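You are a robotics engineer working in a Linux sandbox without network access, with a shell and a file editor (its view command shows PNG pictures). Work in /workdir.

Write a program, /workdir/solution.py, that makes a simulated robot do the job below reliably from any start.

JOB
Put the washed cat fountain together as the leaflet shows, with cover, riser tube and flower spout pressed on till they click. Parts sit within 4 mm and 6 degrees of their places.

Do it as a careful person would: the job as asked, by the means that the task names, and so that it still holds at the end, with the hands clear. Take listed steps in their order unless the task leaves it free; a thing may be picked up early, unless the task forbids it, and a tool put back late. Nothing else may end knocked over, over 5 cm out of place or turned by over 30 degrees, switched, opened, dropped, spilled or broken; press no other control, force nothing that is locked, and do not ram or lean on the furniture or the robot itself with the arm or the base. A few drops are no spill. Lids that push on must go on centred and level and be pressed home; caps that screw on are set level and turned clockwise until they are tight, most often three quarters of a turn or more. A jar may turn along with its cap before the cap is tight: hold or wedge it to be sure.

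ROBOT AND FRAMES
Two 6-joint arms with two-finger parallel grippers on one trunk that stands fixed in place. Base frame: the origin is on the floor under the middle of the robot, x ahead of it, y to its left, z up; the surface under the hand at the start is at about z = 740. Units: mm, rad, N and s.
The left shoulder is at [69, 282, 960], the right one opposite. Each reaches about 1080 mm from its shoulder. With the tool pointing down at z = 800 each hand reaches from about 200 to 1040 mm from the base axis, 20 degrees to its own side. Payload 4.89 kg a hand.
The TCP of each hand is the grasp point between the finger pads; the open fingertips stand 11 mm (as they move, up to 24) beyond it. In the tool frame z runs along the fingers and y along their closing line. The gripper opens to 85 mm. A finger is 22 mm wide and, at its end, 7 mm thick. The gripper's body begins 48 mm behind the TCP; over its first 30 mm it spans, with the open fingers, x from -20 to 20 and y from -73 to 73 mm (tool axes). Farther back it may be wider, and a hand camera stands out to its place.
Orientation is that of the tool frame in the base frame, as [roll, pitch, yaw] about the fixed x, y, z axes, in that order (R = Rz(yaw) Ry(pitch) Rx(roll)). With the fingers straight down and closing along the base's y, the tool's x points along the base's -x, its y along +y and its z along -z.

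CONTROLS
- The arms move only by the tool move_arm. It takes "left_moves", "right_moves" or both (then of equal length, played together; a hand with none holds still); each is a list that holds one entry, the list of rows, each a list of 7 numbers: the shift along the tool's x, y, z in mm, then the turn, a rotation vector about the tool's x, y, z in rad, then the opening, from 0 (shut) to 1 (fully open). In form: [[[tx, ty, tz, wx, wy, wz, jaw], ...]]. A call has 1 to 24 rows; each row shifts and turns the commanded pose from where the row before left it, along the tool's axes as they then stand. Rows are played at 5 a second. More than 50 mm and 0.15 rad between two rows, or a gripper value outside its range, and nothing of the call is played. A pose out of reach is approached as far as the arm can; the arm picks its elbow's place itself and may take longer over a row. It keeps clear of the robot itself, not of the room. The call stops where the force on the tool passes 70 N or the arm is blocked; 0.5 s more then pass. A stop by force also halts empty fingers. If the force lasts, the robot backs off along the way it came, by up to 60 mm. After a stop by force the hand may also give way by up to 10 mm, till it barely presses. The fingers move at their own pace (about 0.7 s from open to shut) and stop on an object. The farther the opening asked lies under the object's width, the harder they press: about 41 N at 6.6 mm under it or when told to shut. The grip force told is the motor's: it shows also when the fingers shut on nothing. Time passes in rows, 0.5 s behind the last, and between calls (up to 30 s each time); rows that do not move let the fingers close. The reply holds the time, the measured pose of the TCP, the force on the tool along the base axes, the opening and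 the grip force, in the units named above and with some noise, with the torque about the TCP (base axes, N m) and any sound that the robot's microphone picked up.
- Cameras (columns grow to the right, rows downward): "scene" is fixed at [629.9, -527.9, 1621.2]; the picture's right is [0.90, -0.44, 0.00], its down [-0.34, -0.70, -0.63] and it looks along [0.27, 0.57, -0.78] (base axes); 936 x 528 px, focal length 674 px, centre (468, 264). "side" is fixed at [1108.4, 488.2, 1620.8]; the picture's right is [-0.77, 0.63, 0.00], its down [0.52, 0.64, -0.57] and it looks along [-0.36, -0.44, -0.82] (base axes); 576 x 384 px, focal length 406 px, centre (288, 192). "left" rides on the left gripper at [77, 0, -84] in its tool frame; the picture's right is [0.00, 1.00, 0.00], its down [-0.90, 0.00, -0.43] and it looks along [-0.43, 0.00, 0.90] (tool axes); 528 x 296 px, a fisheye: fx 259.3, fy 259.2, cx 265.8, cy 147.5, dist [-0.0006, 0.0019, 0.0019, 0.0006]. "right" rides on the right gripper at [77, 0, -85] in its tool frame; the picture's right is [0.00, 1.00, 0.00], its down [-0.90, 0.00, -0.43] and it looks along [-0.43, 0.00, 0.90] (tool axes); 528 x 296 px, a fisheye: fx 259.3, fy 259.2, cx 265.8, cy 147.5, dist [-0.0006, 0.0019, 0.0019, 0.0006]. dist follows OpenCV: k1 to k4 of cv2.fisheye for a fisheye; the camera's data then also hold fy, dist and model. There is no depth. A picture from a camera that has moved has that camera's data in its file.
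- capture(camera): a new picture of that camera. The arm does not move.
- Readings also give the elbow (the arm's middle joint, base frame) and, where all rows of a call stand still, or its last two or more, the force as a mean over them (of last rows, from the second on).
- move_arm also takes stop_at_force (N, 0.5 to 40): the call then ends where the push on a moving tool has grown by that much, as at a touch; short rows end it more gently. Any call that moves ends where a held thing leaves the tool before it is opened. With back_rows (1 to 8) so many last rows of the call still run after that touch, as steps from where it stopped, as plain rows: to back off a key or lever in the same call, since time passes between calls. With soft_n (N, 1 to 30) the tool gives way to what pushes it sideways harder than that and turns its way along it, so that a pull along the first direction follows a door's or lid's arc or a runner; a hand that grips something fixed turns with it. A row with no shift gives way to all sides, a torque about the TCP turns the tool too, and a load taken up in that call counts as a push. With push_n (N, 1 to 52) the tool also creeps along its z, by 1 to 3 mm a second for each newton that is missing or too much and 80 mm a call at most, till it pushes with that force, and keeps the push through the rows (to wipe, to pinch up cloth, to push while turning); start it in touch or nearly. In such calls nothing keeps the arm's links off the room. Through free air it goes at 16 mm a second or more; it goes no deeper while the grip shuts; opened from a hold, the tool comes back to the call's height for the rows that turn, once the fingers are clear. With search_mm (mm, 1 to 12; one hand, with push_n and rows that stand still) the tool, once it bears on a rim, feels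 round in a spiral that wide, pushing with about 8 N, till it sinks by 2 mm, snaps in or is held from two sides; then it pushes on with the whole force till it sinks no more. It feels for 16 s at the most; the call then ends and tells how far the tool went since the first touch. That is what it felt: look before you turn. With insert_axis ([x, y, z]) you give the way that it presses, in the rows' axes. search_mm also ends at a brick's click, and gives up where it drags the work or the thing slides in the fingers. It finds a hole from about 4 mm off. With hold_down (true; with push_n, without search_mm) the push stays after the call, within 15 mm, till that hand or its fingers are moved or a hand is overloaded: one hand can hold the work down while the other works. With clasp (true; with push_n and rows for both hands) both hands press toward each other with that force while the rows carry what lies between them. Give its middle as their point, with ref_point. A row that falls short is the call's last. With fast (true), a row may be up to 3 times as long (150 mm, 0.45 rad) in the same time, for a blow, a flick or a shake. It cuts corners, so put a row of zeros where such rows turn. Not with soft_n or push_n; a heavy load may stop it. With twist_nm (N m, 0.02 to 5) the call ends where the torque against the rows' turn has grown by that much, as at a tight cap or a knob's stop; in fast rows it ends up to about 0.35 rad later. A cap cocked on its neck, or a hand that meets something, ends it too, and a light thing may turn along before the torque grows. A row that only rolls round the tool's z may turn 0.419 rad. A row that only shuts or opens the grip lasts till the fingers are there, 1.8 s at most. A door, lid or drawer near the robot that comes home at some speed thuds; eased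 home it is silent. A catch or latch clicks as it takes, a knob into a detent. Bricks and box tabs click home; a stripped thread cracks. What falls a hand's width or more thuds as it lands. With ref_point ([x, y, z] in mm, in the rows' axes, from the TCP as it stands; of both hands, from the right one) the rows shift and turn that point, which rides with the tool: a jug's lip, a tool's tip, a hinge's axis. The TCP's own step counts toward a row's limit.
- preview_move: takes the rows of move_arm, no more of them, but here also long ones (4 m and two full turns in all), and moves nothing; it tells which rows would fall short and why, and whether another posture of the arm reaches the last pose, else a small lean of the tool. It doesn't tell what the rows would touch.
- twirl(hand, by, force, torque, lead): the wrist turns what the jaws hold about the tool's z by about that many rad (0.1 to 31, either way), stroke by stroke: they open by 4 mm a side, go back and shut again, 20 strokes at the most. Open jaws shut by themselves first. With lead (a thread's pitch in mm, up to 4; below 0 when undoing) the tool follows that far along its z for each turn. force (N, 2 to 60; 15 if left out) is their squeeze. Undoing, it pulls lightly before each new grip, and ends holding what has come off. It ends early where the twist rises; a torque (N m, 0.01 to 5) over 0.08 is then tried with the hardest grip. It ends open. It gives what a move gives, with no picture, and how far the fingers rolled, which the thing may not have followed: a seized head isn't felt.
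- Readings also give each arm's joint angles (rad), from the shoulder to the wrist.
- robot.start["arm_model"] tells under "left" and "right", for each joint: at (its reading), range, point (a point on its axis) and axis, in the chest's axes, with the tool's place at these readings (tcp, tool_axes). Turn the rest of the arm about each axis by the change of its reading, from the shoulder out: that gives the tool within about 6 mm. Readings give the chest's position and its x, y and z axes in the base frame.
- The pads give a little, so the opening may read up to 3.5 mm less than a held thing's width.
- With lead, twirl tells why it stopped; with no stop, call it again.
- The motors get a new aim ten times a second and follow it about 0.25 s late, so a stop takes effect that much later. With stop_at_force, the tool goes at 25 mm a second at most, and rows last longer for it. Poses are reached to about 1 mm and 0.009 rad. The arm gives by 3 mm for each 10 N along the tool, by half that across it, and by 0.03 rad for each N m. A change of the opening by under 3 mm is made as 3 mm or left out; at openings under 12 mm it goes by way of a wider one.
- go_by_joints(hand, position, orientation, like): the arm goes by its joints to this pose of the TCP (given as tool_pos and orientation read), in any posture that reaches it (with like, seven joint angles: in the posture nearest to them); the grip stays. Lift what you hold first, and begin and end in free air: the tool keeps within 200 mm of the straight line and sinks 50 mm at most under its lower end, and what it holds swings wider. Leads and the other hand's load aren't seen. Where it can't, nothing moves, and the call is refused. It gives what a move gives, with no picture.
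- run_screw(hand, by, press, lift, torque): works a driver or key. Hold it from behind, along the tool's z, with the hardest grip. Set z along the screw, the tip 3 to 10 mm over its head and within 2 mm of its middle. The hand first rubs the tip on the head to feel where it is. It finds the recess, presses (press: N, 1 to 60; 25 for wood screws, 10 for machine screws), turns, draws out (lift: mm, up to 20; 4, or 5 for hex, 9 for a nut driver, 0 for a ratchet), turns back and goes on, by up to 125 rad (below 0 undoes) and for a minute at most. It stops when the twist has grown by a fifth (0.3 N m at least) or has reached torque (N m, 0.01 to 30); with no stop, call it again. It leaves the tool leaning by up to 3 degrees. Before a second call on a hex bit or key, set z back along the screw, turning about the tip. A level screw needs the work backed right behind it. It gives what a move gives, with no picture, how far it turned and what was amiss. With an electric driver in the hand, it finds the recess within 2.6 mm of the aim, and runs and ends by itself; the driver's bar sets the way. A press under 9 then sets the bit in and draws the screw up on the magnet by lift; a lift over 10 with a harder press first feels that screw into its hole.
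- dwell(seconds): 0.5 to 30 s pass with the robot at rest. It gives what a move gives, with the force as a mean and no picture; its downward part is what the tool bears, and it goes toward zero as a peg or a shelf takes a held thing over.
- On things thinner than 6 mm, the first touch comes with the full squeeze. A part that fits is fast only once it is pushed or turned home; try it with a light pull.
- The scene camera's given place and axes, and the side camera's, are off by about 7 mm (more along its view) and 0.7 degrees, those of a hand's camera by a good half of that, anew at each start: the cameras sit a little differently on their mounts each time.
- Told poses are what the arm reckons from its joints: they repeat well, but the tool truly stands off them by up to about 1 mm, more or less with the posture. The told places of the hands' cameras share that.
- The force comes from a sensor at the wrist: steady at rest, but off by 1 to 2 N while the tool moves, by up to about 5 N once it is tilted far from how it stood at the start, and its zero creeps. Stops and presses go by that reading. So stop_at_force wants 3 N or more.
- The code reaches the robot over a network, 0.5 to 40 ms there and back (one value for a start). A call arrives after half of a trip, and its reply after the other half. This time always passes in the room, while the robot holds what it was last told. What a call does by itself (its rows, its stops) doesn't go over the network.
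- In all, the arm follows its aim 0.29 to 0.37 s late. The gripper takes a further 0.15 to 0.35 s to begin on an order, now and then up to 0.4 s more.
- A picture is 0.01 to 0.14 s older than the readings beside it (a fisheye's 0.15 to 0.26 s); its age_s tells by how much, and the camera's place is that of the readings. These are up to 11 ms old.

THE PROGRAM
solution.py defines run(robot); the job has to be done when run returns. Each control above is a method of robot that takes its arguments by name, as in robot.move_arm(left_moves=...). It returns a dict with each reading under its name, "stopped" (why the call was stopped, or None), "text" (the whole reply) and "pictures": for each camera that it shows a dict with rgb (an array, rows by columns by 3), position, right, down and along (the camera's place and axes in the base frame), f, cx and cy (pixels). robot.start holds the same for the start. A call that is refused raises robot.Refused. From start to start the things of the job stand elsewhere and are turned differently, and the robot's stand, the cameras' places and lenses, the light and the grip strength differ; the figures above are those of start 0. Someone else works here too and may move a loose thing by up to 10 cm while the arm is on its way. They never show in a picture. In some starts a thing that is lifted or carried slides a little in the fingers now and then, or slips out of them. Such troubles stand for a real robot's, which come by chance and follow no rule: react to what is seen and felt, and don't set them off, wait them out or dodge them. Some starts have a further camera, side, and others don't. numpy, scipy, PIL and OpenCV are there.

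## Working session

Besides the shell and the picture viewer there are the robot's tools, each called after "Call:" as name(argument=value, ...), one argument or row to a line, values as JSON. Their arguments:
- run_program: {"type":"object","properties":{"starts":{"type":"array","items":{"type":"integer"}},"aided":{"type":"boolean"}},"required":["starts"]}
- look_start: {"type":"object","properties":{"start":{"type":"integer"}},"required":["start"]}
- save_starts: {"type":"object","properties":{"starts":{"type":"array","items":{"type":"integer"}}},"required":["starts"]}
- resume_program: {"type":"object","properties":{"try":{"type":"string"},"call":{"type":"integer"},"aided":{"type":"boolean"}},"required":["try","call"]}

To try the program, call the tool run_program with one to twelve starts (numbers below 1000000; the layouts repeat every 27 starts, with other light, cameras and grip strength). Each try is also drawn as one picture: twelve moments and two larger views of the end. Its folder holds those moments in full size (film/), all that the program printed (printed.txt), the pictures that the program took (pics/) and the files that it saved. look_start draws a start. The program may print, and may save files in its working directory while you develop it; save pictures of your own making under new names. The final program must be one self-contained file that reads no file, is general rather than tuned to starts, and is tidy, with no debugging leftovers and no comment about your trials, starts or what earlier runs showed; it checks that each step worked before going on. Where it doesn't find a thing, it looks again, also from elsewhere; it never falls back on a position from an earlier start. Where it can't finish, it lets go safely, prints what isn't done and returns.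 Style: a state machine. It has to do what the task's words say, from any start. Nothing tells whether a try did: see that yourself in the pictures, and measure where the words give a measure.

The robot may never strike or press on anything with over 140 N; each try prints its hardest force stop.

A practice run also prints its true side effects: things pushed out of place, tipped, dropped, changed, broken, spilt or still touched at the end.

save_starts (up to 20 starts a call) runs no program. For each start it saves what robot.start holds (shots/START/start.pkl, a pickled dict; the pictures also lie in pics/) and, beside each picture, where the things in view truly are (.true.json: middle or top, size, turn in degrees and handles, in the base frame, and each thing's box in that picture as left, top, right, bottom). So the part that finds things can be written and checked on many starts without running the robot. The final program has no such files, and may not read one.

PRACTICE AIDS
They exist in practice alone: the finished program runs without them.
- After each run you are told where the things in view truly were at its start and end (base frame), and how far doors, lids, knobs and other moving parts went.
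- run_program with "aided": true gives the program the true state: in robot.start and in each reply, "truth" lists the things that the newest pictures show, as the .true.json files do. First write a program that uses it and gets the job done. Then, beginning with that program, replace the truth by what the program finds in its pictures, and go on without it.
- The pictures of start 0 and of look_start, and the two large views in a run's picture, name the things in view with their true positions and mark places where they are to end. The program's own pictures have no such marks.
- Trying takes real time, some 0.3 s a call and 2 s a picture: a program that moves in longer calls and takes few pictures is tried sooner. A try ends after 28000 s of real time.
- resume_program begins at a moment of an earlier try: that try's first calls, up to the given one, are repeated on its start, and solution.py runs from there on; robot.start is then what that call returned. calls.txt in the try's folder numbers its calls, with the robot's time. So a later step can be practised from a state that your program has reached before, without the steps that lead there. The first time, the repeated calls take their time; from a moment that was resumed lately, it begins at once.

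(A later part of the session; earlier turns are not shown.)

View /workdir/v/m.png

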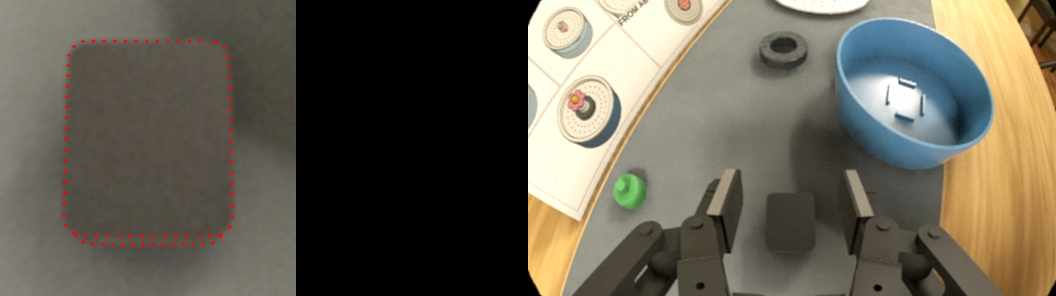

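```bash
cd /workdir/dev && wc -l p*.py && cat p0_head.py p1_geometry.py p2_shapes.py
```

```text
    1 p0_head.py
  219 p1_geometry.py
   98 p2_shapes.py
  243 p3_vision.py
   78 p3_vision_b.py
   85 p4_arm.py
  280 p5_world.py
  162 p6_hand.py
  199 p7_plan.py
  370 p8_job.py
 1735 total
"""Put the cat fountain together as its leaflet shows."""
import copy
import math
from dataclasses import dataclass
from functools import cached_property
from itertools import chain

import cv2
import numpy as np
from scipy.spatial.transform import Rotation

X, Y, Z = np.eye(3)
TABLE_Z = 740.0
TABLE_AREA = ((330, -700), (1400, 700))
UPRIGHT = (0, 0)                        # as (tilt, spin); see lying()
AT_REST = (3, 3, 0.4, 0.5, 0.5, 8)      # how far a thing on a known floor may be off its guessed pose


# --------------------------------------------------------------------------
# Frames (lengths in mm, angles in degrees unless named otherwise)
# --------------------------------------------------------------------------

def turn(axis, degrees):
    """Rotation matrix about a unit axis; an array of angles gives a stack of them."""
    return Rotation.from_rotvec(np.multiply.outer(np.radians(degrees), axis)).as_matrix()


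def wrap(degrees, period=360.0):
    return (degrees + period / 2) % period - period / 2


def unit(v):
    return v / np.maximum(np.linalg.norm(v, axis=-1, keepdims=True), 1e-9)


def bearing(v):
    return np.degrees(np.arctan2(v[..., 1], v[..., 0]))


def attitude(yaw, pitch):
    """Tool axes with a level closing line. Pitch 0 points straight down; a positive
    pitch swings the fingers toward the yaw direction, away from the hand's camera."""
    return turn(Z, yaw) @ turn(Y, -np.asarray(pitch, float)) @ np.diag([-1.0, 1.0, -1.0])


class Pose:
    """A rigid placement."""

    def __init__(self, p=(0, 0, 0), R=np.eye(3)):
        self.p, self.R = np.array(p, float), np.array(R, float)

    def __matmul__(self, other):
        return Pose(self.apply(other.p), self.R @ other.R)

    def inverse(self):
        return Pose(-self.p @ self.R, self.R.T)

    def apply(self, points):
        return np.asarray(points) @ self.R.T + self.p

    def local(self, points):
        return (np.asarray(points) - self.p) @ self.R

    def shifted(self, by):
        return Pose(self.p + by, self.R)

    @property
    def axis(self):
        return self.R[:, 2]

    @property
    def tilt(self):
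        return math.degrees(math.acos(np.clip(self.R[2, 2], -1, 1)))

    @property
    def yaw(self):
        return float(bearing(self.R[:, 0]))


# --------------------------------------------------------------------------
# Shapes: used to find things in pictures and to keep the arms clear of them
# --------------------------------------------------------------------------

class Section:
    """Flat polygons with their signed distance held in a raster."""

    def __init__(self, polygons, cell=0.25, margin=80.0):
        self.polygons = [np.array(p, float) for p in polygons]
        corners = np.vstack(self.polygons)
        self.cell, self.low, self.high = cell, corners.min(0) - margin, corners.max(0) + margin
        inside = np.zeros(((self.high - self.low) / cell + 2).astype(int)[::-1], np.uint8)
        for polygon in self.polygons:
            cv2.fillPoly(inside, [np.rint((polygon - self.low) / cell).astype(np.int32)], 1)
        self.raster = cell * (cv2.distanceTransform(1 - inside, cv2.DIST_L2, 5)
                              - cv2.distanceTransform(inside, cv2.DIST_L2, 5) + inside)

    def distance(self, u, v):
        cu, cv = np.clip(u, self.low[0], self.high[0]), np.clip(v, self.low[1], self.high[1])
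        d = self.raster[((cv - self.low[1]) / self.cell + 0.5).astype(int),
                        ((cu - self.low[0]) / self.cell + 0.5).astype(int)]
        return np.where(d > 0, np.sqrt(d * d + (u - cu) ** 2 + (v - cv) ** 2), d)


def along_line(a, b, spacing):
    """Evenly spaced points inside a segment, each with the segment's direction."""
    a, b = np.asarray(a, float), np.asarray(b, float)
    n = max(1, round(np.linalg.norm(b - a) / spacing))
    return a + np.outer((np.arange(n) + 0.5) / n, b - a), np.tile(unit(b - a), (n, 1))


class Lathe:
    """A solid turned about z from a closed (radius, height) profile."""

    def __init__(self, colour, profile):
        self.colour, self.profile = colour, np.array(profile, float)
        self.section = Section([self.profile, self.profile * (-1, 1)])
        r, z = self.profile.T
        self.hull = np.vstack([np.c_[r * math.cos(a), r * math.sin(a), z]
                               for a in np.radians(range(0, 360, 15))])

    def distance(self, points):
        return self.section.distance(np.hypot(points[..., 0], points[..., 1]), points[..., 2])

    def edges(self, eye, spacing):
        """Rims, and the flanks' contour lines as seen from the eye."""
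        for (r, z), (r2, z2) in zip(self.profile, np.roll(self.profile, -1, 0)):
            if r > 0:
                a = np.linspace(0, 2 * math.pi, max(12, round(2 * math.pi * r / spacing)), endpoint=False)
                yield (np.c_[r * np.cos(a), r * np.sin(a), np.full_like(a, z)],
                       np.c_[-np.sin(a), np.cos(a), 0 * a])
            if r > 0 and z2 - z > 2:
                cosine = (r + (eye[2] - z) * (r2 - r) / (z2 - z)) / max(math.hypot(*eye[:2]), 1e-6)
                for side in (-1, 1) if abs(cosine) < 1 else ():
                    a = math.atan2(eye[1], eye[0]) + side * math.acos(cosine)
                    out = np.array([math.cos(a), math.sin(a), 0])
                    yield along_line(r * out + z * Z, r2 * out + z2 * Z, spacing)


class Prism:
    """Flat polygons drawn out along z."""

    def __init__(self, colour, polygons, bottom, top, cell=0.25):
        self.colour, self.bottom, self.top = colour, bottom, top
        self.section = Section(polygons, cell)
        flat = np.vstack(self.section.polygons)
        self.hull = np.vstack([np.c_[flat, np.full(len(flat), z)] for z in (bottom, top)])

    def distance(self, points):
        d = self.section.distance(points[..., 0], points[..., 1])
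        h = np.maximum(self.bottom - points[..., 2], points[..., 2] - self.top)
        return np.where((d > 0) & (h > 0), np.hypot(d, h), np.maximum(d, h))

    def edges(self, eye, spacing):
        """Both outlines, and the upright edges that are sharp or form a contour."""
        for polygon in self.section.polygons:
            sides = np.roll(polygon, -1, 0) - polygon
            ends = np.cumsum(np.linalg.norm(sides, axis=1))
            at = np.arange(spacing / 2, ends[-1], spacing)
            k, ways = np.searchsorted(ends, at), unit(sides)
            flat = polygon[k] + sides[k] - (ends[k] - at)[:, None] * ways[k]
            for z in (self.bottom, self.top):
                yield np.c_[flat, np.full(len(k), z)], np.c_[ways[k], np.zeros(len(k))]
            facing = np.sum((eye[:2] - polygon) * ways[:, ::-1] * (1, -1), 1) > 0
            sharp = np.sum(ways * np.roll(ways, 1, 0), 1) < 0.6
            for corner in polygon[sharp | (facing != np.roll(facing, 1))]:
                yield along_line((*corner, self.bottom), (*corner, self.top), spacing)


class Shape:
    """A thing made of solids, with its origin under its middle and z up."""

    def __init__(self, *solids):
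        self.solids = solids
        self.hull = np.vstack([s.hull for s in solids])
        self.middle = (self.hull.min(0) + self.hull.max(0)) / 2
        self.radius = np.linalg.norm(self.hull - self.middle, axis=1).max()
        self.height = self.hull[:, 2].max()
        self.round = all(isinstance(s, Lathe) for s in solids)

    def distance(self, points):
        return np.min([s.distance(points) for s in self.solids], 0)

    def first_hit(self, eye, through, step=0.8):
        """For rays from the eye: how far past each point the shape is first met, and which solid."""
        way = unit(through - eye)
        nearest = np.sum((self.middle - through) * way, 1)
        travel = nearest - self.radius
        solid = np.full(len(through), -1)
        live = np.arange(len(through))
        while len(live):
            d = np.array([s.distance(through[live] + travel[live, None] * way[live]) for s in self.solids])
            hit = d.min(0) < -0.1
            solid[live[hit]] = d.argmin(0)[hit]
            travel[live[~hit]] += np.maximum(d.min(0)[~hit], step)
            live = live[~hit & (travel[live] < nearest[live] + self.radius)]
        return np.where(solid >= 0, travel, np.inf), solid


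def lying(yaw, tilt, spin):
    """The axes of a thing that is spun about its own z, then tipped toward the yaw direction."""
    return turn(Z, yaw) @ turn(Y, tilt) @ turn(Z, spin)


def resting(shape, R, xy, floor):
    """The pose of a shape, turned by R, that touches a floor with its middle over xy."""
    middle = R @ shape.middle
    return Pose((xy[0] - middle[0], xy[1] - middle[1], floor - (shape.hull @ R[2]).min()), R)


def rectangle(length, width, corner=0.0, centre=(0, 0)):
    """An anticlockwise rectangle with rounded corners."""
    angles = np.radians(np.linspace(0, 90, 6) if corner else [45])
    return np.array([(centre[0] + sx * (length / 2 - corner) + corner * math.cos(a + k * math.pi / 2),
                      centre[1] + sy * (width / 2 - corner) + corner * math.sin(a + k * math.pi / 2))
                     for k, (sx, sy) in enumerate(((1, 1), (-1, 1), (-1, -1), (1, -1))) for a in angles])


def repeated(points, times):
    """Flat points repeated evenly round the origin."""
    return np.vstack([np.array(points) @ turn(Z, 360 * k / times)[:2, :2].T for k in range(times)])


def petal(centre, radius, spread):
    a = np.radians(np.linspace(-spread, spread, 14, endpoint=False))
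    return np.c_[centre + radius * np.cos(a), radius * np.sin(a)]


# --------------------------------------------------------------------------
# The things of the job
# --------------------------------------------------------------------------

@dataclass(frozen=True)
class Grip:
    """A place to hold a part: on its axis, with the fingers closing across it (roll 0) or along it (90)."""
    height: float
    width: float
    yaw: float = 0.0
    roll: float = 0.0


@dataclass(frozen=True, eq=False)
class Part:
    """A part of the fountain: how it looks, how it is held and where it goes."""
    name: str
    shape: Shape
    patches: tuple          # (colour, size, height) of the patches by which it stands out from above
    likely: float           # the share of its outline that has to show to take it as found
    period: float = 0.0     # the turn after which it looks the same; 0 if it is round
    rests: tuple = ()       # (tilt, spin) of the ways it can lie other than upright
    grips: tuple = ()
    base: "Part" = None     # the part it goes on
    height: float = 0.0     # of its foot over that part's foot
    keyed: bool = False     # it has to be turned like its base
    lead: float = 0.0       # how far over its place it stops if it lands on a rim
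    drop: float = 0.0       # it slides the last so many mm home by its own weight
    clicks: bool = False


BASIN = Part("basin", Shape(
    Lathe("blue", [(0, 0), (79, 0), (85.8, 57.3), (82.4, 58), (74.5, 6), (0, 6)])),
    patches=(("blue", 170, 40),), likely=0.5)
PUMP_SEAT = Shape(Prism("lit", [rectangle(2.8, 20, centre=(x, 0)) for x in (-24.8, 24.8)]
                        + [rectangle(28, 2.8, centre=(0, y)) for y in (-20.8, 20.8)], 6, 12.8))

PUMP = Part("pump", Shape(
    Prism("dark", [rectangle(43.8, 35.8, 4)], 0, 26),
    Lathe("dark", [(7.8, 26), (11, 26), (11, 29), (7.8, 29)]),
    Lathe("black", [(0, 26), (7.8, 26), (7.8, 28.9), (0, 28.9)])),
    patches=(("black", 44, 20),), likely=0.5, period=180, rests=((90, 90), (90, 0), (180, 0)),
    grips=(Grip(18, 35.8), Grip(18, 43.8, yaw=90), Grip(10, 35.8), Grip(10, 43.8, yaw=90)),
    base=BASIN, height=6.0, keyed=True, lead=6.8)

IMPELLER = Part("impeller", Shape(
    Lathe("dark", [(0, 0), (6.8, 0), (6.8, 21), (0, 21)]),
    Prism("orange", [repeated([(10.4, -1.5), (10.4, 1.5), (4.2, 1.5), (1.5, 4.2)], 4)], 21.5, 28.8)),
    patches=(("orange", 20, 22),), likely=0.4, period=90, rests=((86, 45), (180, 0)),
    grips=(Grip(25, 17, yaw=45), Grip(14.7, 29.4, yaw=45, roll=90)), base=PUMP, height=8.0, lead=22.0, drop=9.0)

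COVER = Part("cover", Shape(
    Lathe("green", [(11.5, 0.3), (15.8, 0.3), (15.8, 14.2), (14.6, 15.4), (4.7, 15.4), (4.7, 25), (0, 25),
                    (0, 12), (11.5, 12)])),
    patches=(("green", 32, 14),), likely=0.5, rests=((90, 0), (137, 0), (180, 0)),
    grips=(Grip(9, 31.6), Grip(12.5, 25, roll=90)), base=PUMP, height=26.0, lead=10.0, clicks=True)

TUBE = Part("riser tube", Shape(
    Lathe("white", [(5.3, 0), (8.1, 0), (8.1, 50), (5, 50), (5, 58.8), (0, 58.8), (0, 11), (5.3, 11)])),
    patches=(("white", 28, 12), ("white", 16, 52)), likely=0.56, rests=((90, 0),),
    grips=(Grip(28, 16), Grip(39, 16), Grip(29.4, 58.8, roll=90)), base=COVER, height=15.5, lead=10.0, clicks=True)

DISH = Part("dish", Shape(
    Lathe("white", [(8.7, 0), (77, 0), (79, 8), (86, 8), (86, 10.9), (76, 10.9), (74.2, 3.2), (15, 3.2),
                    (15, 33.4), (13.8, 34.9), (8.7, 34.9)])),
    patches=(("white", 170, 8),), likely=0.55, grips=(Grip(24, 30),), base=TUBE, height=2.5, lead=10.0)

RING = Part("filter ring", Shape(
    Lathe("dark", [(16.2, 0.6), (28.6, 0.9), (28.6, 15.2), (16.3, 16)])),
    patches=(("black", 56, 10),), likely=0.46, rests=((90, 0),),
    grips=(Grip(9.5, 57.6), Grip(8, 16, roll=90)), base=DISH, height=3.0, lead=12.0)

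FLOWER = Part("flower spout", Shape(
    Lathe("pink", [(5.3, 0), (12, 0), (12, 11), (0, 11), (0, 10), (5.3, 10)]),
    Prism("pink", [repeated(petal(16.6, 9.9, 85), 6)], 11, 14.5),
    Lathe("yellow", [(0, 14.5), (10, 14.5), (10, 23.5), (7.7, 26), (0, 26)])),
    patches=(("pink", 50, 14),), likely=0.48, period=60, rests=((39, 0), (148, 0), (180, 0)),
    grips=(Grip(13, 52, yaw=30),), base=DISH, height=48.5, lead=8.0, clicks=True)

LEAFLET_ORDER = (PUMP, IMPELLER, COVER, TUBE, DISH, RING, FLOWER)
PLAINEST_FIRST = (BASIN, DISH, FLOWER, COVER, IMPELLER, PUMP, RING, TUBE)

TRAYS = {BASIN: (80.0, 6.0), DISH: (76.0, 3.0)}      # radius and height of the floors that things can fall on

BOARD = Shape(Prism("grey", [rectangle(690, 330)], 0, 9.6, cell=1.0))
BOARD_RIM = Shape(Prism("grey", [rectangle(706, 346)], -10, 9.6, cell=1.0))
PEG = Shape(Lathe("orange", [(0, 0), (6, 0), (6, 10), (0, 10)]))
PEG_ON_BOARD = Pose((-250, -20, 9.6))
LEAFLET = Shape(Prism("white", [rectangle(420, 306)], 0, 1, cell=1.0))
LEAFLET_ROOM = Shape(Prism("white", [rectangle(490, 326)], -20, 6, cell=1.0))
LEAFLET_LEAN = 60.0
```

```bash
cd /workdir/dev && cat p3_vision.py p3_vision_b.py
```

```text
# --------------------------------------------------------------------------
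# Pictures
# --------------------------------------------------------------------------

def sample(image, pixels):
    """Bilinear look-up at (..., 2) pixel positions."""
    flat = pixels.reshape(-1, 2).astype(np.float32)
    grid = np.resize(flat, (len(flat) // 1024 + 1, 1024, 2))
    values = cv2.remap(image, grid, None, cv2.INTER_LINEAR, borderMode=cv2.BORDER_REPLICATE)
    return values.reshape(-1, *image.shape[2:])[:len(flat)].reshape(pixels.shape[:-1] + image.shape[2:])


class Mount:
    """How a camera truly sits, as a shift and a turn (rad) from its told place."""

    def __init__(self):
        self.error = np.zeros(6)

    def pose(self):
        return Pose(self.error[:3], Rotation.from_rotvec(self.error[3:]).as_matrix())


class View:
    """One picture with its camera."""

    def __init__(self, picture, mount, blockers=np.zeros((0, 4)), load=None):
        self.rgb = np.asarray(picture["rgb"], np.float32)
        self.soft = cv2.GaussianBlur(self.rgb, (0, 0), 0.7)
        self.told = Pose(picture["position"], Rotation.from_matrix(
            np.array([picture[k] for k in ("right", "down", "along")]).T).as_matrix())
        self.mount, self.blockers, self.load = mount, blockers, load
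        self.focal = np.array([picture["f"], picture.get("fy", picture["f"])])
        self.centre = np.array([picture["cx"], picture["cy"]]) - 0.5
        self.fisheye = picture.get("dist") if picture.get("model") == "fisheye" else None
        self.shaded = False
        self.tones = {}

    @property
    def pose(self):
        return self.told @ self.mount.pose()

    def without_load(self):
        """The same view, for looking at the held part itself, which the hand shades."""
        view = copy.copy(self)
        view.load, view.shaded = None, True
        return view

    def image_of(self, c):
        """Pixels of points given in the camera's own axes."""
        if self.fisheye is None:
            return c[..., :2] / np.maximum(c[..., 2:], 1.0) * self.focal + self.centre
        r = np.maximum(np.hypot(c[..., 0], c[..., 1]), 1e-9)
        a = np.arctan2(r, c[..., 2])
        a = a * np.polyval([*self.fisheye[::-1], 1.0], a * a)
        return c[..., :2] * (a / r)[..., None] * self.focal + self.centre

    def project(self, points):
        return self.image_of(self.pose.local(points))

    def shows(self, pixels, border=3):
        height, width = self.rgb.shape[:2]
        inside = np.all((pixels > border) & (pixels < (width - 1 - border, height - 1 - border)), -1)
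        if self.fisheye is not None:
            inside &= np.linalg.norm(pixels - self.centre, axis=-1) < 0.5 * width
        return inside

    def looks_down_on(self, points):
        return unit(self.pose.p - points)[..., 2] > 0.45

    def hidden(self, points, things=()):
        """Which points lie behind the robot's own body or behind one of the placed shapes."""
        eye = self.pose.p
        covered = np.zeros(len(points), bool)
        if len(self.blockers):
            way, length = unit(points - eye), np.linalg.norm(points - eye, axis=1)
            centres, radii = self.blockers[:, :3] - eye, self.blockers[:, 3] + 1.0
            along = way @ centres.T
            covered = np.any((np.sum(centres ** 2, 1) - along ** 2 < radii ** 2)
                             & (along > 0) & (along < length[:, None]), 1)
        for shape, pose in [*things, self.load] if self.load else things:
            covered |= shape.first_hit(pose.local(eye), pose.local(points))[0] < -2.0
        return covered

    @cached_property
    def unblocked(self):
        """A picture that fades from 1 to 0 toward its border and toward the robot's own hand."""
        rows, columns = np.indices(self.rgb.shape[:2])
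        mask = self.shows(np.dstack([columns, rows])).astype(np.uint8)
        for c, radius in zip(self.told.local(self.blockers[:, :3]), self.blockers[:, 3] + 4.0):
            if c[2] > radius:
                cv2.circle(mask, self.image_of(c).astype(int), int(self.focal[0] * radius / np.linalg.norm(c)), 0, -1)
        return np.minimum(cv2.distanceTransform(mask, cv2.DIST_L2, 3) / 25, 1) ** 2

    def tone(self, colour):
        """A picture that is high where a thing of that colour is, and varies little with the light."""
        if colour not in self.tones:
            r, g, b = cv2.split(np.log(self.soft + 12.0))
            self.tones[colour] = {
                "blue": lambda: b - r, "green": lambda: g - (r + b) / 2, "yellow": lambda: g - b,
                "pink": lambda: 1.5 * ((r + b) / 2 - g), "orange": lambda: r - (g + b) / 2,
                "white": lambda: 2 * np.min([r, g, b], 0) - np.max([r, g, b], 0),
                "grey": lambda: np.min([r, g, b], 0) - np.max([r, g, b], 0),
                "lit": lambda: np.max([r, g, b], 0), "black": lambda: -np.max([r, g, b], 0),
            }[colour]()
        return self.tones[colour]


class Outline:
    """Points on those edges of a placed shape that a view should show."""

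    def __init__(self, shape, pose, view, things=(), pixels_apart=3.0):
        eye = pose.local(view.pose.p)
        pixel = np.linalg.norm(eye - shape.middle) / view.focal[0]
        spacing = max(pixels_apart * pixel, shape.radius / 25)
        points, ways = map(np.vstack, zip(*(e for s in shape.solids for e in s.edges(eye, spacing))))
        across = np.cross(ways, unit(points - eye))
        aside = max(0.8, 0.8 * pixel) * unit(across)
        rays = np.vstack([points, points - aside, points + aside])
        travel, solid = shape.first_hit(eye, rays)
        colours = np.array([s.colour for s in shape.solids] + ["nothing"])[solid]
        dark = np.flatnonzero(colours == "dark")
        if len(dark):
            hits, up = rays[dark] + (travel[dark, None] - 0.6) * unit(rays[dark] - eye), 0.5 * pose.R[2]
            colours[dark] = np.where(shape.distance(hits + up) - shape.distance(hits - up) > 0.55, "lit", "black")
        (own, before, beyond), (_, inner, outer) = travel.reshape(3, -1), colours.reshape(3, -1)
        flip = beyond < before
        inner, outer = np.where(flip, outer, inner), np.where(flip, inner, outer)
        ways[flip] *= -1
        placed = pose.apply(points)
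        keep = (own > -2.0) & (inner != "nothing") & (np.linalg.norm(across, axis=1) > 0.3)
        self.total = max(1, int(keep.sum()))
        keep &= view.shows(view.project(placed))
        keep[keep] = ~view.hidden(placed[keep], things)
        self.view, self.points, self.ways = view, points[keep], ways[keep]
        self.colour, self.contrasts = inner[keep], (inner != outer)[keep]
        self.either_way = ((inner == "lit") & (outer != "black") | (inner == "white") & view.shaded)[keep]

    def in_picture(self, pose):
        """The points' pixels and outward normals."""
        pixels = self.view.project(pose.apply(self.points))
        way = unit(self.view.project(pose.apply(self.points + 0.1 * self.ways)) - pixels)
        return pixels, way[:, ::-1] * (1, -1)

    def tone_drop(self, pixels, normals):
        """How much each point's own colour falls off outward, at (points, k, 2) pixels."""
        drop = np.zeros(pixels.shape[:-1])
        for colour in set(self.colour):
            rows = self.colour == colour
            tone, out = self.view.tone(colour), 1.5 * normals[rows, None]
            drop[rows] = sample(tone, pixels[rows] - out) - sample(tone, pixels[rows] + out)
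        return drop

    def rate(self, slope, pixels, normals):
        """How well (0 to 1) edges of a given slope at (points, k, 2) pixels suit the points."""
        gate = np.clip(self.tone_drop(pixels, normals) / 0.15, 0, 1)
        gate[self.either_way] = np.maximum(gate[self.either_way], 0.7)
        return np.clip((slope - 0.02) / 0.08, 0, 1) * np.where(self.contrasts[:, None], gate, 0.5)

    def strength(self, pixels, normals):
        """How well the picture's slopes at (points, k, 2) pixels suit the points."""
        inner, outer = (sample(self.view.soft, pixels + side * normals[:, None]) for side in (-1, 1))
        slope = np.linalg.norm(outer - inner, axis=2) / ((inner + outer).mean(2) + 50.0)
        return self.rate(slope, pixels, normals)

    def seek(self, pose, reach):
        """Edges in the picture along each normal: pixels, normals, offsets and strengths (0 to 1)."""
        pixels, normals = self.in_picture(pose)
        steps = np.arange(-reach - 1.5, reach + 1.6, 0.5)
        probes = pixels[:, None] + steps[:, None] * normals[:, None]
        colours = sum(sample(self.view.rgb, probes + k * normals[:, None, ::-1] * (1, -1)) for k in (-1, 0, 1)) / 3
        slope = np.linalg.norm(colours[:, 4:] + colours[:, 3:-1] - colours[:, 1:-3] - colours[:, :-4], axis=2)
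        slope /= 3.5 * (colours.mean((1, 2))[:, None] + 25.0)
        low, mid, high = slope[:, :-2], slope[:, 1:-1], slope[:, 2:]
        peak = (mid >= low) & (mid > high)
        offsets = steps[3:-3] + 0.25 * (high - low) / np.where(peak, 2 * mid - low - high, np.inf)
        return pixels, normals, offsets, peak * self.rate(mid, probes[:, 3:-3], normals)


@dataclass
class Match:
    """A shape fitted to pictures."""
    pose: Pose = None
    score: float = 0.0          # the share of its outline in view that was found
    seen: float = 0.0           # the share of its outline that is in view
    evidence: float = -np.inf   # found less missed outline, for choosing between poses of one shape

    def proves(self, part):
        return self.score > part.likely and self.seen > 0.4


def fit(shape, guess, views, spread, axes=np.eye(3), things=(), mount=None, reaches=(5, 3, 2)):
    """Move a shape till its edges lie on those in the views.

    spread: how far the guess may be off along and about the axes (mm and degrees).
    mount: a camera mount to be found along with the pose.
    """
    sigma = np.r_[spread[:3], np.radians(spread[3:]), [4.0] * 3, [0.008] * 3]
    state = np.r_[np.zeros(6), mount.error if mount else np.zeros(6)]
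    spin = np.r_[0, 0, 0, guess.axis @ axes, np.zeros(6)] * shape.round
    prior = np.diag(sigma ** -2.0) + 1e7 * np.outer(spin, spin)
    free = 12 if mount else 6
    pivot = guess.apply(shape.middle)

    def placed():
        R = Rotation.from_rotvec(axes @ state[3:6]).as_matrix()
        return Pose(pivot + axes @ state[:3] + R @ (guess.p - pivot), R @ guess.R)

    for reach in reaches:
        outlines = [Outline(shape, placed(), view, things) for view in views]
        found = [(o, *o.seek(placed(), reach)) for o in outlines if len(o.points) > 5]
        for width in np.linspace(0.6 * reach, 0.3 * reach, 4):
            pose = placed()
            normal, rhs = prior.copy(), -prior @ state
            for outline, pixels, normals, offsets, strength in found:
                camera, points = outline.view.pose, pose.apply(outline.points)
                c = camera.local(points)
                now = outline.view.image_of(c)
                misses = offsets - np.sum((now - pixels) * normals, 1)[:, None]
                weights = strength * np.exp(-0.5 * (misses / width) ** 2)
                total = weights.sum(1)
                miss = np.sum(weights * misses, 1) / (total + 1e-9)
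                slope = np.stack([np.sum((outline.view.image_of(c + 0.1 * e) - now) * normals, 1) / 0.1
                                  for e in (X, Y, Z)], 1)
                world = slope @ camera.R.T
                J = np.c_[world @ axes, np.cross(points - pose.apply(shape.middle), world) @ axes,
                          -slope, -np.cross(c, slope)]
                weight = np.minimum(total, 1.0) * np.where(outline.contrasts, 1.0, 0.2)
                normal += J.T @ (J * weight[:, None])
                rhs += J.T @ (weight * miss)
            state[:free] += np.linalg.solve(normal[:free, :free], rhs[:free])
            if mount:
                mount.error = state[6:].copy()

    pose, scores, evidence = placed(), [], 0.0
    for outline, *_ in found:
        _, _, offsets, strength = outline.seek(pose, 2)
        hits = np.max(strength * np.clip(2.0 - np.abs(offsets) / 0.8, 0, 1), 1)[outline.contrasts]
        scores.append(hits.sum() / max(len(hits), 8))
        evidence += np.sum(hits - 0.4)
    seen = np.mean([len(o.points) / o.total for o in outlines])
    return Match(pose, float(np.mean(scores)) if scores else 0.0, float(seen), float(evidence))


def search(shape, guesses, views, shifts, things=()):
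    """Try each guessed pose at each shift; gives (score, pose) per guess, best first."""
    results = []
    for guess in guesses:
        scores, weights = np.zeros(len(shifts)), 1e-6
        for view in views:
            outline = Outline(shape, guess, view, things)
            if outline.contrasts.sum() < 6:
                continue
            pixels = view.project(guess.apply(outline.points)[:, None] + shifts)
            weight = len(pixels) / outline.total
            scores += weight * np.mean(outline.strength(pixels, outline.in_picture(guess)[1]) * view.shows(pixels), 0)
            weights += weight
        results.append((scores.max() / weights, guess.shifted(shifts[scores.argmax()])))
    return sorted(results, key=lambda result: -result[0])


def square_of_shifts(reach, step, first=X, second=Y):
    steps = np.arange(-round(reach / step), round(reach / step) + 1) * step
    return (steps[:, None, None] * first + steps[:, None] * second).reshape(-1, 3)


class Chart:
    """The table top as seen from above, merged from several views."""

    def __init__(self, views, low, high, cell):
        self.views, self.cell = views, cell
        self.xy = np.stack(np.meshgrid(*(np.arange(a, b, cell) for a, b in zip(low, high)), indexing="ij"), -1)

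    def tone(self, colour, z):
        """A colour's tone at a height, or at one for each cell; near views count most."""
        points = np.dstack([self.xy, np.broadcast_to(z, self.xy.shape[:2])])
        total, weights = 0.0, 1e-9
        for view in self.views:
            c = view.pose.local(points)
            pixels = view.image_of(c)
            weight = sample(view.unblocked, pixels) * (300.0 ** 2 / np.sum(c * c, -1)) ** 3
            weight *= view.shows(pixels) & view.looks_down_on(points)
            total, weights = total + weight * sample(view.tone(colour), pixels), weights + weight
        seen = weights > 1e-4
        tone = total / weights
        return np.where(seen, tone, np.median(tone[seen]) if seen.any() else 0.0).astype(np.float32)

    def footprint(self, points):
        """The cells under and right beside the hull of some points."""
        cells = np.rint((points[:, 1::-1] - self.xy[0, 0, ::-1]) / self.cell).astype(np.int32)
        mask = cv2.fillConvexPoly(np.zeros(self.xy.shape[:2], np.uint8), cv2.convexHull(cells), 1)
        return cv2.dilate(mask, np.ones((3, 3), np.uint8)) > 0

    def spots(self, colour, z, size, count, chance):
        """The places where a patch of about that size stands out most in a colour, weighted by a chance."""
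        span = int(1.4 * size / self.cell) | 1
        tone = self.tone(colour, z)
        tone = cv2.morphologyEx(np.maximum(tone, np.percentile(tone[chance > 0], 70)), cv2.MORPH_TOPHAT,
                                cv2.getStructuringElement(cv2.MORPH_ELLIPSE, (span, span)))
        tone = cv2.GaussianBlur(tone * chance, (0, 0), 0.25 * size / self.cell)
        for _ in range(count):
            best = np.unravel_index(tone.argmax(), tone.shape)
            yield self.xy[best]
            tone[np.linalg.norm(self.xy - self.xy[best], axis=-1) < 0.6 * size] = -1

    def panel(self, shape, floor):
        """The pose at which a large flat rectangle on the floor shows best."""
        corner = shape.hull.max(0)
        tone = self.tone(shape.solids[0].colour, floor + corner[2])
        offsets = square_of_shifts(1.2 * shape.radius, self.cell)
        inland = np.minimum(self.xy - self.xy[0, 0], self.xy[-1, -1] - self.xy).min(-1) > 0.7 * shape.radius
        best = (-np.inf, None)
        for yaw in range(0, 180, 2):
            outside = np.max(np.abs(offsets @ turn(Z, yaw))[:, :2] - corner[:2], 1)
            kernel = (-np.sign(outside) * (np.abs(outside) < 40)).reshape(math.isqrt(len(offsets)), -1)
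            response = cv2.filter2D(tone - tone.mean(), -1, kernel, borderType=cv2.BORDER_REPLICATE) * inland
            if response.max() > best[0]:
                xy = self.xy[np.unravel_index(response.argmax(), response.shape)]
                best = (response.max(), Pose((*xy, floor), turn(Z, yaw)))
        return best[1]
```

```bash
cd /workdir/dev && cat p4_arm.py p5_world.py
```

```text
# --------------------------------------------------------------------------
# Arms
# --------------------------------------------------------------------------

def tip_reach(width):
    """How far the fingertips stand beyond the TCP at an opening."""
    return 24.0 - 13.0 * (np.clip(width, 0, 85) / 85.0) ** 2.2


class Linkage:
    """Closed-form elbow-up kinematics of one arm, sized from the robot's own arm model."""

    def __init__(self, model, chest):
        point, axis = np.array(model["point"]), np.array(model["axis"])
        across = axis[1]

        def in_plane(v):
            return np.linalg.norm(v - (v @ across) * across)

        self.shoulder = point[0] + chest
        self.upper, self.fore = in_plane(point[3] - point[1]), in_plane(point[4] - point[3])
        self.upper_offset, self.wrist_offset = (point[[1, 5]] - point[0]) @ across
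        self.wrist = (point[6] - point[5]) @ axis[5] * np.sign(axis[5] @ (point[6] - point[5]))
        self.tool = (np.array(model["tcp"]) - point[5]) @ np.array(model["tool_axes"])[2]
        self.roll_limit = math.degrees(min(np.abs(model["range"][6])))

    def solve(self, p, R):
        """For stacked tool poses: the slack in reach, the wrist's roll and points along the links."""
        z = R[:, :, 2]
        centre = p - self.tool * z
        out = centre - self.shoulder
        heading = np.radians(bearing(out)) - np.arcsin(np.clip(self.wrist_offset / np.hypot(*out[:, :2].T), -1, 1))
        ahead = np.c_[np.cos(heading), np.sin(heading), 0 * heading]
        across = np.cross(Z, ahead)
        link = unit(np.cross(z, across))
        wrist = centre - self.wrist * link
        forward, up = np.sum((wrist - self.shoulder) * ahead, 1), wrist[:, 2] - self.shoulder[2]
        span = np.hypot(forward, up)
        rise = np.arctan2(up, forward) + np.arccos(np.clip(
            (span ** 2 + self.upper ** 2 - self.fore ** 2) / (2 * span * self.upper), -1, 1))
        elbow = self.shoulder + self.upper * (np.cos(rise)[:, None] * ahead + np.sin(rise)[:, None] * Z)
        roll = np.degrees(np.arctan2(np.sum(link * R[:, :, 1], 1), -np.sum(link * R[:, :, 0], 1)))
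        upper_side = self.upper_offset * across
        joints = np.stack([self.shoulder + upper_side, elbow + upper_side, elbow,
                           wrist - self.wrist_offset * across, wrist, centre], 1)
        return self.upper + self.fore - span, roll, joints

    def body(self, p, R):
        """Spheres (x, y, z, radius) over the links, for stacked tool poses."""
        shoulder, elbow_side, elbow, forearm_end, wrist, centre = self.solve(p, R)[2].transpose(1, 0, 2)
        links = ((shoulder, elbow_side, 10, 56), (elbow_side + 0.15 * (elbow_side - elbow), elbow, 4, 64),
                 (elbow, forearm_end, 10, 46), (forearm_end, wrist, 4, 48),
                 (wrist + 0.25 * (wrist - centre), centre, 3, 48),
                 (centre - 25 * R[:, :, 2], p - 150 * R[:, :, 2], 4, 44))
        return np.concatenate([np.dstack([np.linspace(a, b, n, axis=1), np.full((len(p), n), r)])
                               for a, b, n, r in links], 1)


def finger_spheres(width):
    """Spheres (x, y, z, radius) over both fingers, in the tool's axes."""
    tip, half = tip_reach(width), width / 2
    one = [(x, half + 3.5, tip - 2.8 - back, 3.5) for x in np.linspace(-8, 8, 5) for back in np.arange(0, 34, 4.5)]
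    one += [(x, half + 8, tip - back, 6) for x in (-4, 4) for back in (12, 20, 28)]
    knuckle = np.array([half + 12, tip - 44])
    outer = np.array([half + 21, tip - 57])
    for a, b, r in ((knuckle, (13, -78), 10), (outer, (44 + 0.3 * half, -82), 13)):
        one += [(x, *q, r) for q in np.linspace(a, b, 4) for x in (-9, 9)]
    return np.vstack([one, np.array(one) * (1, -1, 1, 1)])


PALM_SPHERES = np.array(
    [(0, y, -88, 32) for y in (-14, 14)] + [(0, 0, z, 41) for z in (-110, -135)]
    + [(-42, y, z, 19) for y in (-10, 10) for z in (-108, -130)])
BODY_SPHERES = np.vstack([PALM_SPHERES, (83, 0, -97, 24), (64, 0, -116, 11), (48, 0, -128, 11)])
CAMERA_AT = np.array([77.0, 0.0, -84.0])
CAMERA_AIM = unit(np.array([-0.36, 0.0, 0.93]))
FULL_OPENING = 85.0


def carried(spheres, p, R):
    """Spheres given in the tool's axes, placed at stacked tool poses."""
    centres = p[:, None] + spheres[:, :3] @ R.transpose(0, 2, 1)
    return np.dstack([centres, np.broadcast_to(spheres[:, 3], centres.shape[:2])])


# --------------------------------------------------------------------------
# What is where
# --------------------------------------------------------------------------

class World:
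    """The known poses of the board, the leaflet and the parts."""

    def __init__(self):
        self.board = self.leaflet = None
        self.poses = {}
        self.last_seen = {}
        self.mounted = [BASIN]
        self.trouble = []           # stances of a hand in which something went wrong

    def parts(self, without=None):
        return [(part.shape, pose) for part, pose in self.poses.items() if part is not without]

    def obstacles(self, without=None):
        ribs = [(PUMP_SEAT, self.poses[BASIN])] if BASIN in self.poses else []
        return [(LEAFLET_ROOM, self.leaflet), (PEG, self.board @ PEG_ON_BOARD)] + ribs + self.parts(without)

    def floor(self, xy, part):
        """The height on which a part would rest at (..., 2) places."""
        on_board = BOARD_RIM.distance(self.board.local(np.insert(xy, 2, TABLE_Z, -1))) < -3
        height = TABLE_Z + BOARD.height * on_board
        for tray, (radius, rise) in TRAYS.items():
            if tray in self.poses and part not in TRAYS:
                inside = np.linalg.norm(xy - self.poses[tray].p[:2], axis=-1) < radius
                height = np.where(inside, self.poses[tray].p[2] + rise, height)
        return height

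    def headroom(self, spheres):
        """The least gap between each stack of spheres and the table or the board."""
        return np.minimum(np.min(spheres[..., 2] - spheres[..., 3], 1) - TABLE_Z,
                          clearance(spheres, [(BOARD_RIM, self.board)]))

    def top(self, *parts):
        return max(self.poses[part].apply(part.shape.hull)[:, 2].max() for part in parts)

    def seat(self, part):
        """Where a part belongs, given where its base is."""
        base = self.poses[part.base]
        return Pose(base.p + part.height * Z, turn(Z, base.yaw))

    def seated(self, part):
        """Whether a part is known to sit in its place."""
        pose, seat = self.poses[part], self.seat(part)
        square = not part.keyed or abs(wrap(pose.yaw - seat.yaw, part.period)) < 6
        return square and pose.tilt < 6 and np.linalg.norm(pose.p - seat.p) < 4

    def mount(self, part):
        """Count a seated part as a piece of the fountain."""
        pose = self.poses[part]
        self.poses[part] = Pose((*pose.p[:2], self.seat(part).p[2]), turn(Z, pose.yaw))
        self.mounted.append(part)
        self.trouble.clear()

    def lay_out(self, views):
        """Find the board, the leaflet and the basin."""
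        board = find_board(views)
        leaflet = find_leaflet(views, board.pose)
        if min(board.score, leaflet.score) < 0.25:
            return False
        self.leaflet = leaflet.pose
        self.board = board.pose @ Pose(R=turn(Z, 0 if board.pose.local(leaflet.pose.p)[1] > 0 else 180))
        if BASIN not in self.poses:
            match = locate(BASIN, views, self)
            if match.score > 0.6 * BASIN.likely:
                self.poses[BASIN] = match.pose
        return BASIN in self.poses

    def lose(self, part):
        """Forget where a part is; with the basin, what is mounted in it."""
        for gone in self.mounted if part is BASIN else [part]:
            if gone in self.poses:
                self.last_seen[gone] = self.poses.pop(gone)

    def missing(self):
        return [part for part in PLAINEST_FIRST if part not in self.poses]

    def check_loose_parts(self, view, without=None):
        """Forget the loose parts that a view should show but doesn't; tells whether all were there."""
        before = len(self.poses)
        for part, pose in list(self.poses.items()):
            if part not in (*self.mounted, without) and np.linalg.norm(pose.p - view.pose.p) < 380:
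                match = self.refit(part, [view])
                if match.seen > 0.7 and match.score < 0.55 * part.likely:
                    self.lose(part)
        return len(self.poses) == before

    def take_stock(self, views, held):
        """Look in some views for the missing parts, other than the one in the hand."""
        for part in self.missing():
            if part is BASIN or part not in (*self.mounted, held):
                if part.base is self.mounted[-1] and part.base in self.poses and self.seen_seated(part, views[-1]):
                    continue
                match = locate(part, views, self)
                if match.proves(part):
                    self.poses[part] = match.pose
                    if part is BASIN:
                        self.restore_fountain(views)

    def restore_fountain(self, views):
        """Carry what is mounted in the basin over to where the basin now stands."""
        for part in self.mounted[1:]:
            self.poses[part] = self.last_seen[part].shifted(self.poses[BASIN].p - self.last_seen[BASIN].p)
        if PUMP not in self.mounted:
            self.measure_pump_seat(views)

    def measure_pump_seat(self, views):
        """Find how the basin is turned from the ribs on its floor; tells whether they showed."""
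        foot = self.poses[BASIN].p
        views = nearest_views(foot, views, 3)
        guesses = [Pose(foot, turn(Z, yaw)) for yaw in range(0, PUMP.period, 4)]
        guess = search(PUMP_SEAT, guesses, views, square_of_shifts(1.5, 0.75), self.parts())[0][1]
        match = fit(PUMP_SEAT, guess, views, AT_REST, things=self.parts(), reaches=(3, 2))
        if match.score > 0.25:
            self.poses[BASIN] = Pose(foot, turn(Z, match.pose.yaw))
        return match.score > 0.25

    def refit(self, part, views):
        return fit(part.shape, self.poses[part], views, AT_REST, things=self.parts(without=part), reaches=(4, 3, 2))

    def still_there(self, part, views):
        """Update a loose part's pose from close views, or forget it; tells whether the last shows it unmoved."""
        before, as_before = self.poses[part], self.refit(part, views[-1:])
        match = examine(part, before.apply(part.shape.middle)[:2], 12, views[-1:], self)
        if as_before.evidence > match.evidence + 8:
            match = as_before
        if not match.proves(part):
            self.lose(part)
            return False
        self.poses[part] = turned_like(part, match.pose, before)
        if stray(part.shape, self.poses[part], before) > 6:
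            return False
        if (match := self.refit(part, views)).proves(part):
            self.poses[part] = match.pose
        return True

    def sideways_shift(self, part, reach, views):
        """How far a mounted part stands beside its known place, or None if it doesn't show."""
        before = self.poses[part].p
        match = examine(part, before[:2], reach, views, self, before[2])
        if match.score < 0.8 * part.likely:
            return None
        from_above = all(view.looks_down_on(before + part.shape.height * Z) for view in views)
        return (match.pose.p - before) * (from_above, from_above, 0)

    def track_fountain(self, views):
        """Follow a small shift of what is put together so far; tells whether it showed."""
        shift = self.sideways_shift(DISH if DISH in self.mounted else BASIN, 5, views)
        for part in self.mounted if shift is not None else ():
            self.poses[part] = self.poses[part].shifted(shift)
        return shift is not None

    def measure_base(self, part, views):
        """Measure what a part goes on, as far as that shows."""
        if part.base is BASIN:
            self.measure_pump_seat(views)
        elif (shift := self.sideways_shift(part.base, 3, views)) is not None:
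            self.poses[part.base] = self.poses[part.base].shifted(shift)

    def seen_seated(self, part, view):
        """Whether a view shows a part upright in its place."""
        seat = self.seat(part).p
        match = examine(part, seat[:2], 4, [view], self, seat[2])
        if match.proves(part):
            self.poses[part] = match.pose
        return match.proves(part) and self.seated(part)


def turned_like(part, pose, other):
    """Of the poses in which a part looks the same, the one nearest to another."""
    twist = bearing(pose.R.T @ other.R[:, 0])
    return pose @ Pose(R=turn(Z, twist - wrap(twist, part.period) if part.period else twist))


def stray(shape, a, b):
    """How far any point of a shape lies apart in two poses."""
    return np.linalg.norm(a.apply(shape.hull) - b.apply(shape.hull), axis=1).max()


def clearance(spheres, things, enough=25.0):
    """The least gap between each stack of (x, y, z, radius) spheres and some placed shapes."""
    gaps = np.full(spheres.shape[:2], enough)
    for shape, pose in things:
        hull = pose.apply(shape.hull)
        margin = spheres[..., 3:] + enough
        near = np.all((spheres[..., :3] > hull.min(0) - margin) & (spheres[..., :3] < hull.max(0) + margin), -1)
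        if near.any():
            gaps[near] = np.minimum(gaps[near], shape.distance(pose.local(spheres[near, :3])) - spheres[near, 3])
    return gaps.min(1)


def find_board(views):
    chart = Chart(views, *TABLE_AREA, cell=10.0)
    return fit(BOARD, chart.panel(BOARD, TABLE_Z), views, (15, 15, 0.1, 0.01, 0.01, 3), reaches=(12, 6, 3))


def find_leaflet(views, board):
    """The leaflet faces the board from one of its long sides."""
    behind = resting(LEAFLET, turn(X, LEAFLET_LEAN), (0, 262), 0)
    guesses = [board @ Pose(R=turn(Z, side + skew)) @ behind for side in (0, 180) for skew in (-1.2, 0, 1.2)]
    shifts = square_of_shifts(170, 4)
    shifts = shifts[np.abs(shifts[:, 1]) < 40] @ board.R.T
    guess = search(LEAFLET, guesses, views, shifts)[0][1]
    return fit(LEAFLET, guess, views, (10, 10, 0.1, 0.01, 0.01, 2), reaches=(6, 3))


def nearest_views(point, views, count):
    """The closest views that show a point."""
    good = [v for v in views if v.shows(v.project(point), 12)]
    return sorted(good, key=lambda v: np.linalg.norm(v.pose.p - point) + 300 * v.hidden(point[None])[0])[:count]


def resting_poses(part, rest, xy, floor):
    """A part lying in one way over xy, turned every way round."""
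    yaws = np.arange(0, 360, 15) if rest[0] % 180 else np.arange(0, part.period or 1, 12)
    return [resting(part.shape, lying(yaw, *rest), xy, floor) for yaw in yaws]


def examine(part, xy, reach, views, world, upright_on=None):
    """The best match for a part within reach of xy: resting somehow, or upright at a given height."""
    floor = float(world.floor(xy, part)) if upright_on is None else upright_on
    views = nearest_views(np.r_[xy, floor + part.shape.middle[2]], views, 2)
    if not views:
        return Match()
    shifts = square_of_shifts(reach, 1.3 * np.linalg.norm(views[0].pose.p - np.r_[xy, floor]) / views[0].focal[0])
    others, matches = world.parts(without=part), []
    for rest in (UPRIGHT, *part.rests) if upright_on is None else [UPRIGHT]:
        for _, guess in search(part.shape, resting_poses(part, rest, xy, floor), views, shifts, others)[:3]:
            matches.append(fit(part.shape, guess, views, AT_REST, things=others, reaches=(4, 3, 2)))
    return max(matches, key=lambda match: match.evidence)


def examine_leaning(part, xy, views, world):
    """The best match for a part near xy that may lean on something; needs views from several sides."""
    shape, others, matches = part.shape, world.parts(without=part), []
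    for floor in set(world.floor(xy + square_of_shifts(12, 12)[:, :2], part)):
        for rest in (UPRIGHT, *part.rests):
            guesses = resting_poses(part, rest, xy, floor)
            for _, pose in search(shape, guesses, views, square_of_shifts(12, 1.2), others)[:2]:
                for lean in (22, 15, 9):
                    guesses = [resting(shape, turn(axis, lean) @ pose.R, pose.apply(shape.middle), floor)
                               for axis in (0 * Z, X, -X, Y, -Y, Z, -Z)]
                    pose = search(shape, guesses, views, square_of_shifts(7, 1), others)[0][1]
                matches.append(fit(shape, pose, views, (3, 3, 3, 8, 8, 8), things=others))
    return max(matches, key=lambda match: match.evidence)


def locate(part, views, world):
    """The best match for a part anywhere on or near the board."""
    corners = world.board.apply(BOARD.hull)[:, :2]
    best = Match()
    for colour, size, height in part.patches:
        chart = Chart(views, corners.min(0) - 130, corners.max(0) + 130, cell=max(2.5, size / 20))
        cells = np.insert(chart.xy, 2, TABLE_Z, -1)
        chance = np.interp(BOARD.distance(world.board.local(cells)), (0, 60, 160), (1.0, 0.8, 0.3))
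        before = world.leaflet.local(cells)
        chance[(before[..., 2] < 8) & (np.abs(before[..., 0]) < LEAFLET_ROOM.hull[:, 0].max())] = 0
        for other, pose in world.poses.items():
            if other not in TRAYS or other.shape.solids[0].colour == colour:
                chance[chart.footprint(pose.apply(other.shape.hull))] = 0
        for xy in chart.spots(colour, world.floor(chart.xy, part) + height, size, 5, chance):
            above = [view for view in views if view.looks_down_on(np.r_[xy, TABLE_Z])]
            match = examine(part, xy, 9 + size / 12, above, world)
            if match.score > best.score and match.seen > 0.4:
                best = match
            if best.score > part.likely + 0.15:
                return best
    return best


def fit_mount(mount, views, world):
    """Find a camera's mount and the basin's place together."""
    xy = world.poses[BASIN].p[:2]
    guess = Pose((*xy, world.floor(xy, BASIN)))
    return fit(BASIN.shape, guess, views, (6, 6, 0.05, 0.3, 0.3, 0.1), mount=mount, reaches=(14, 10, 7, 5, 3, 2, 2))
```

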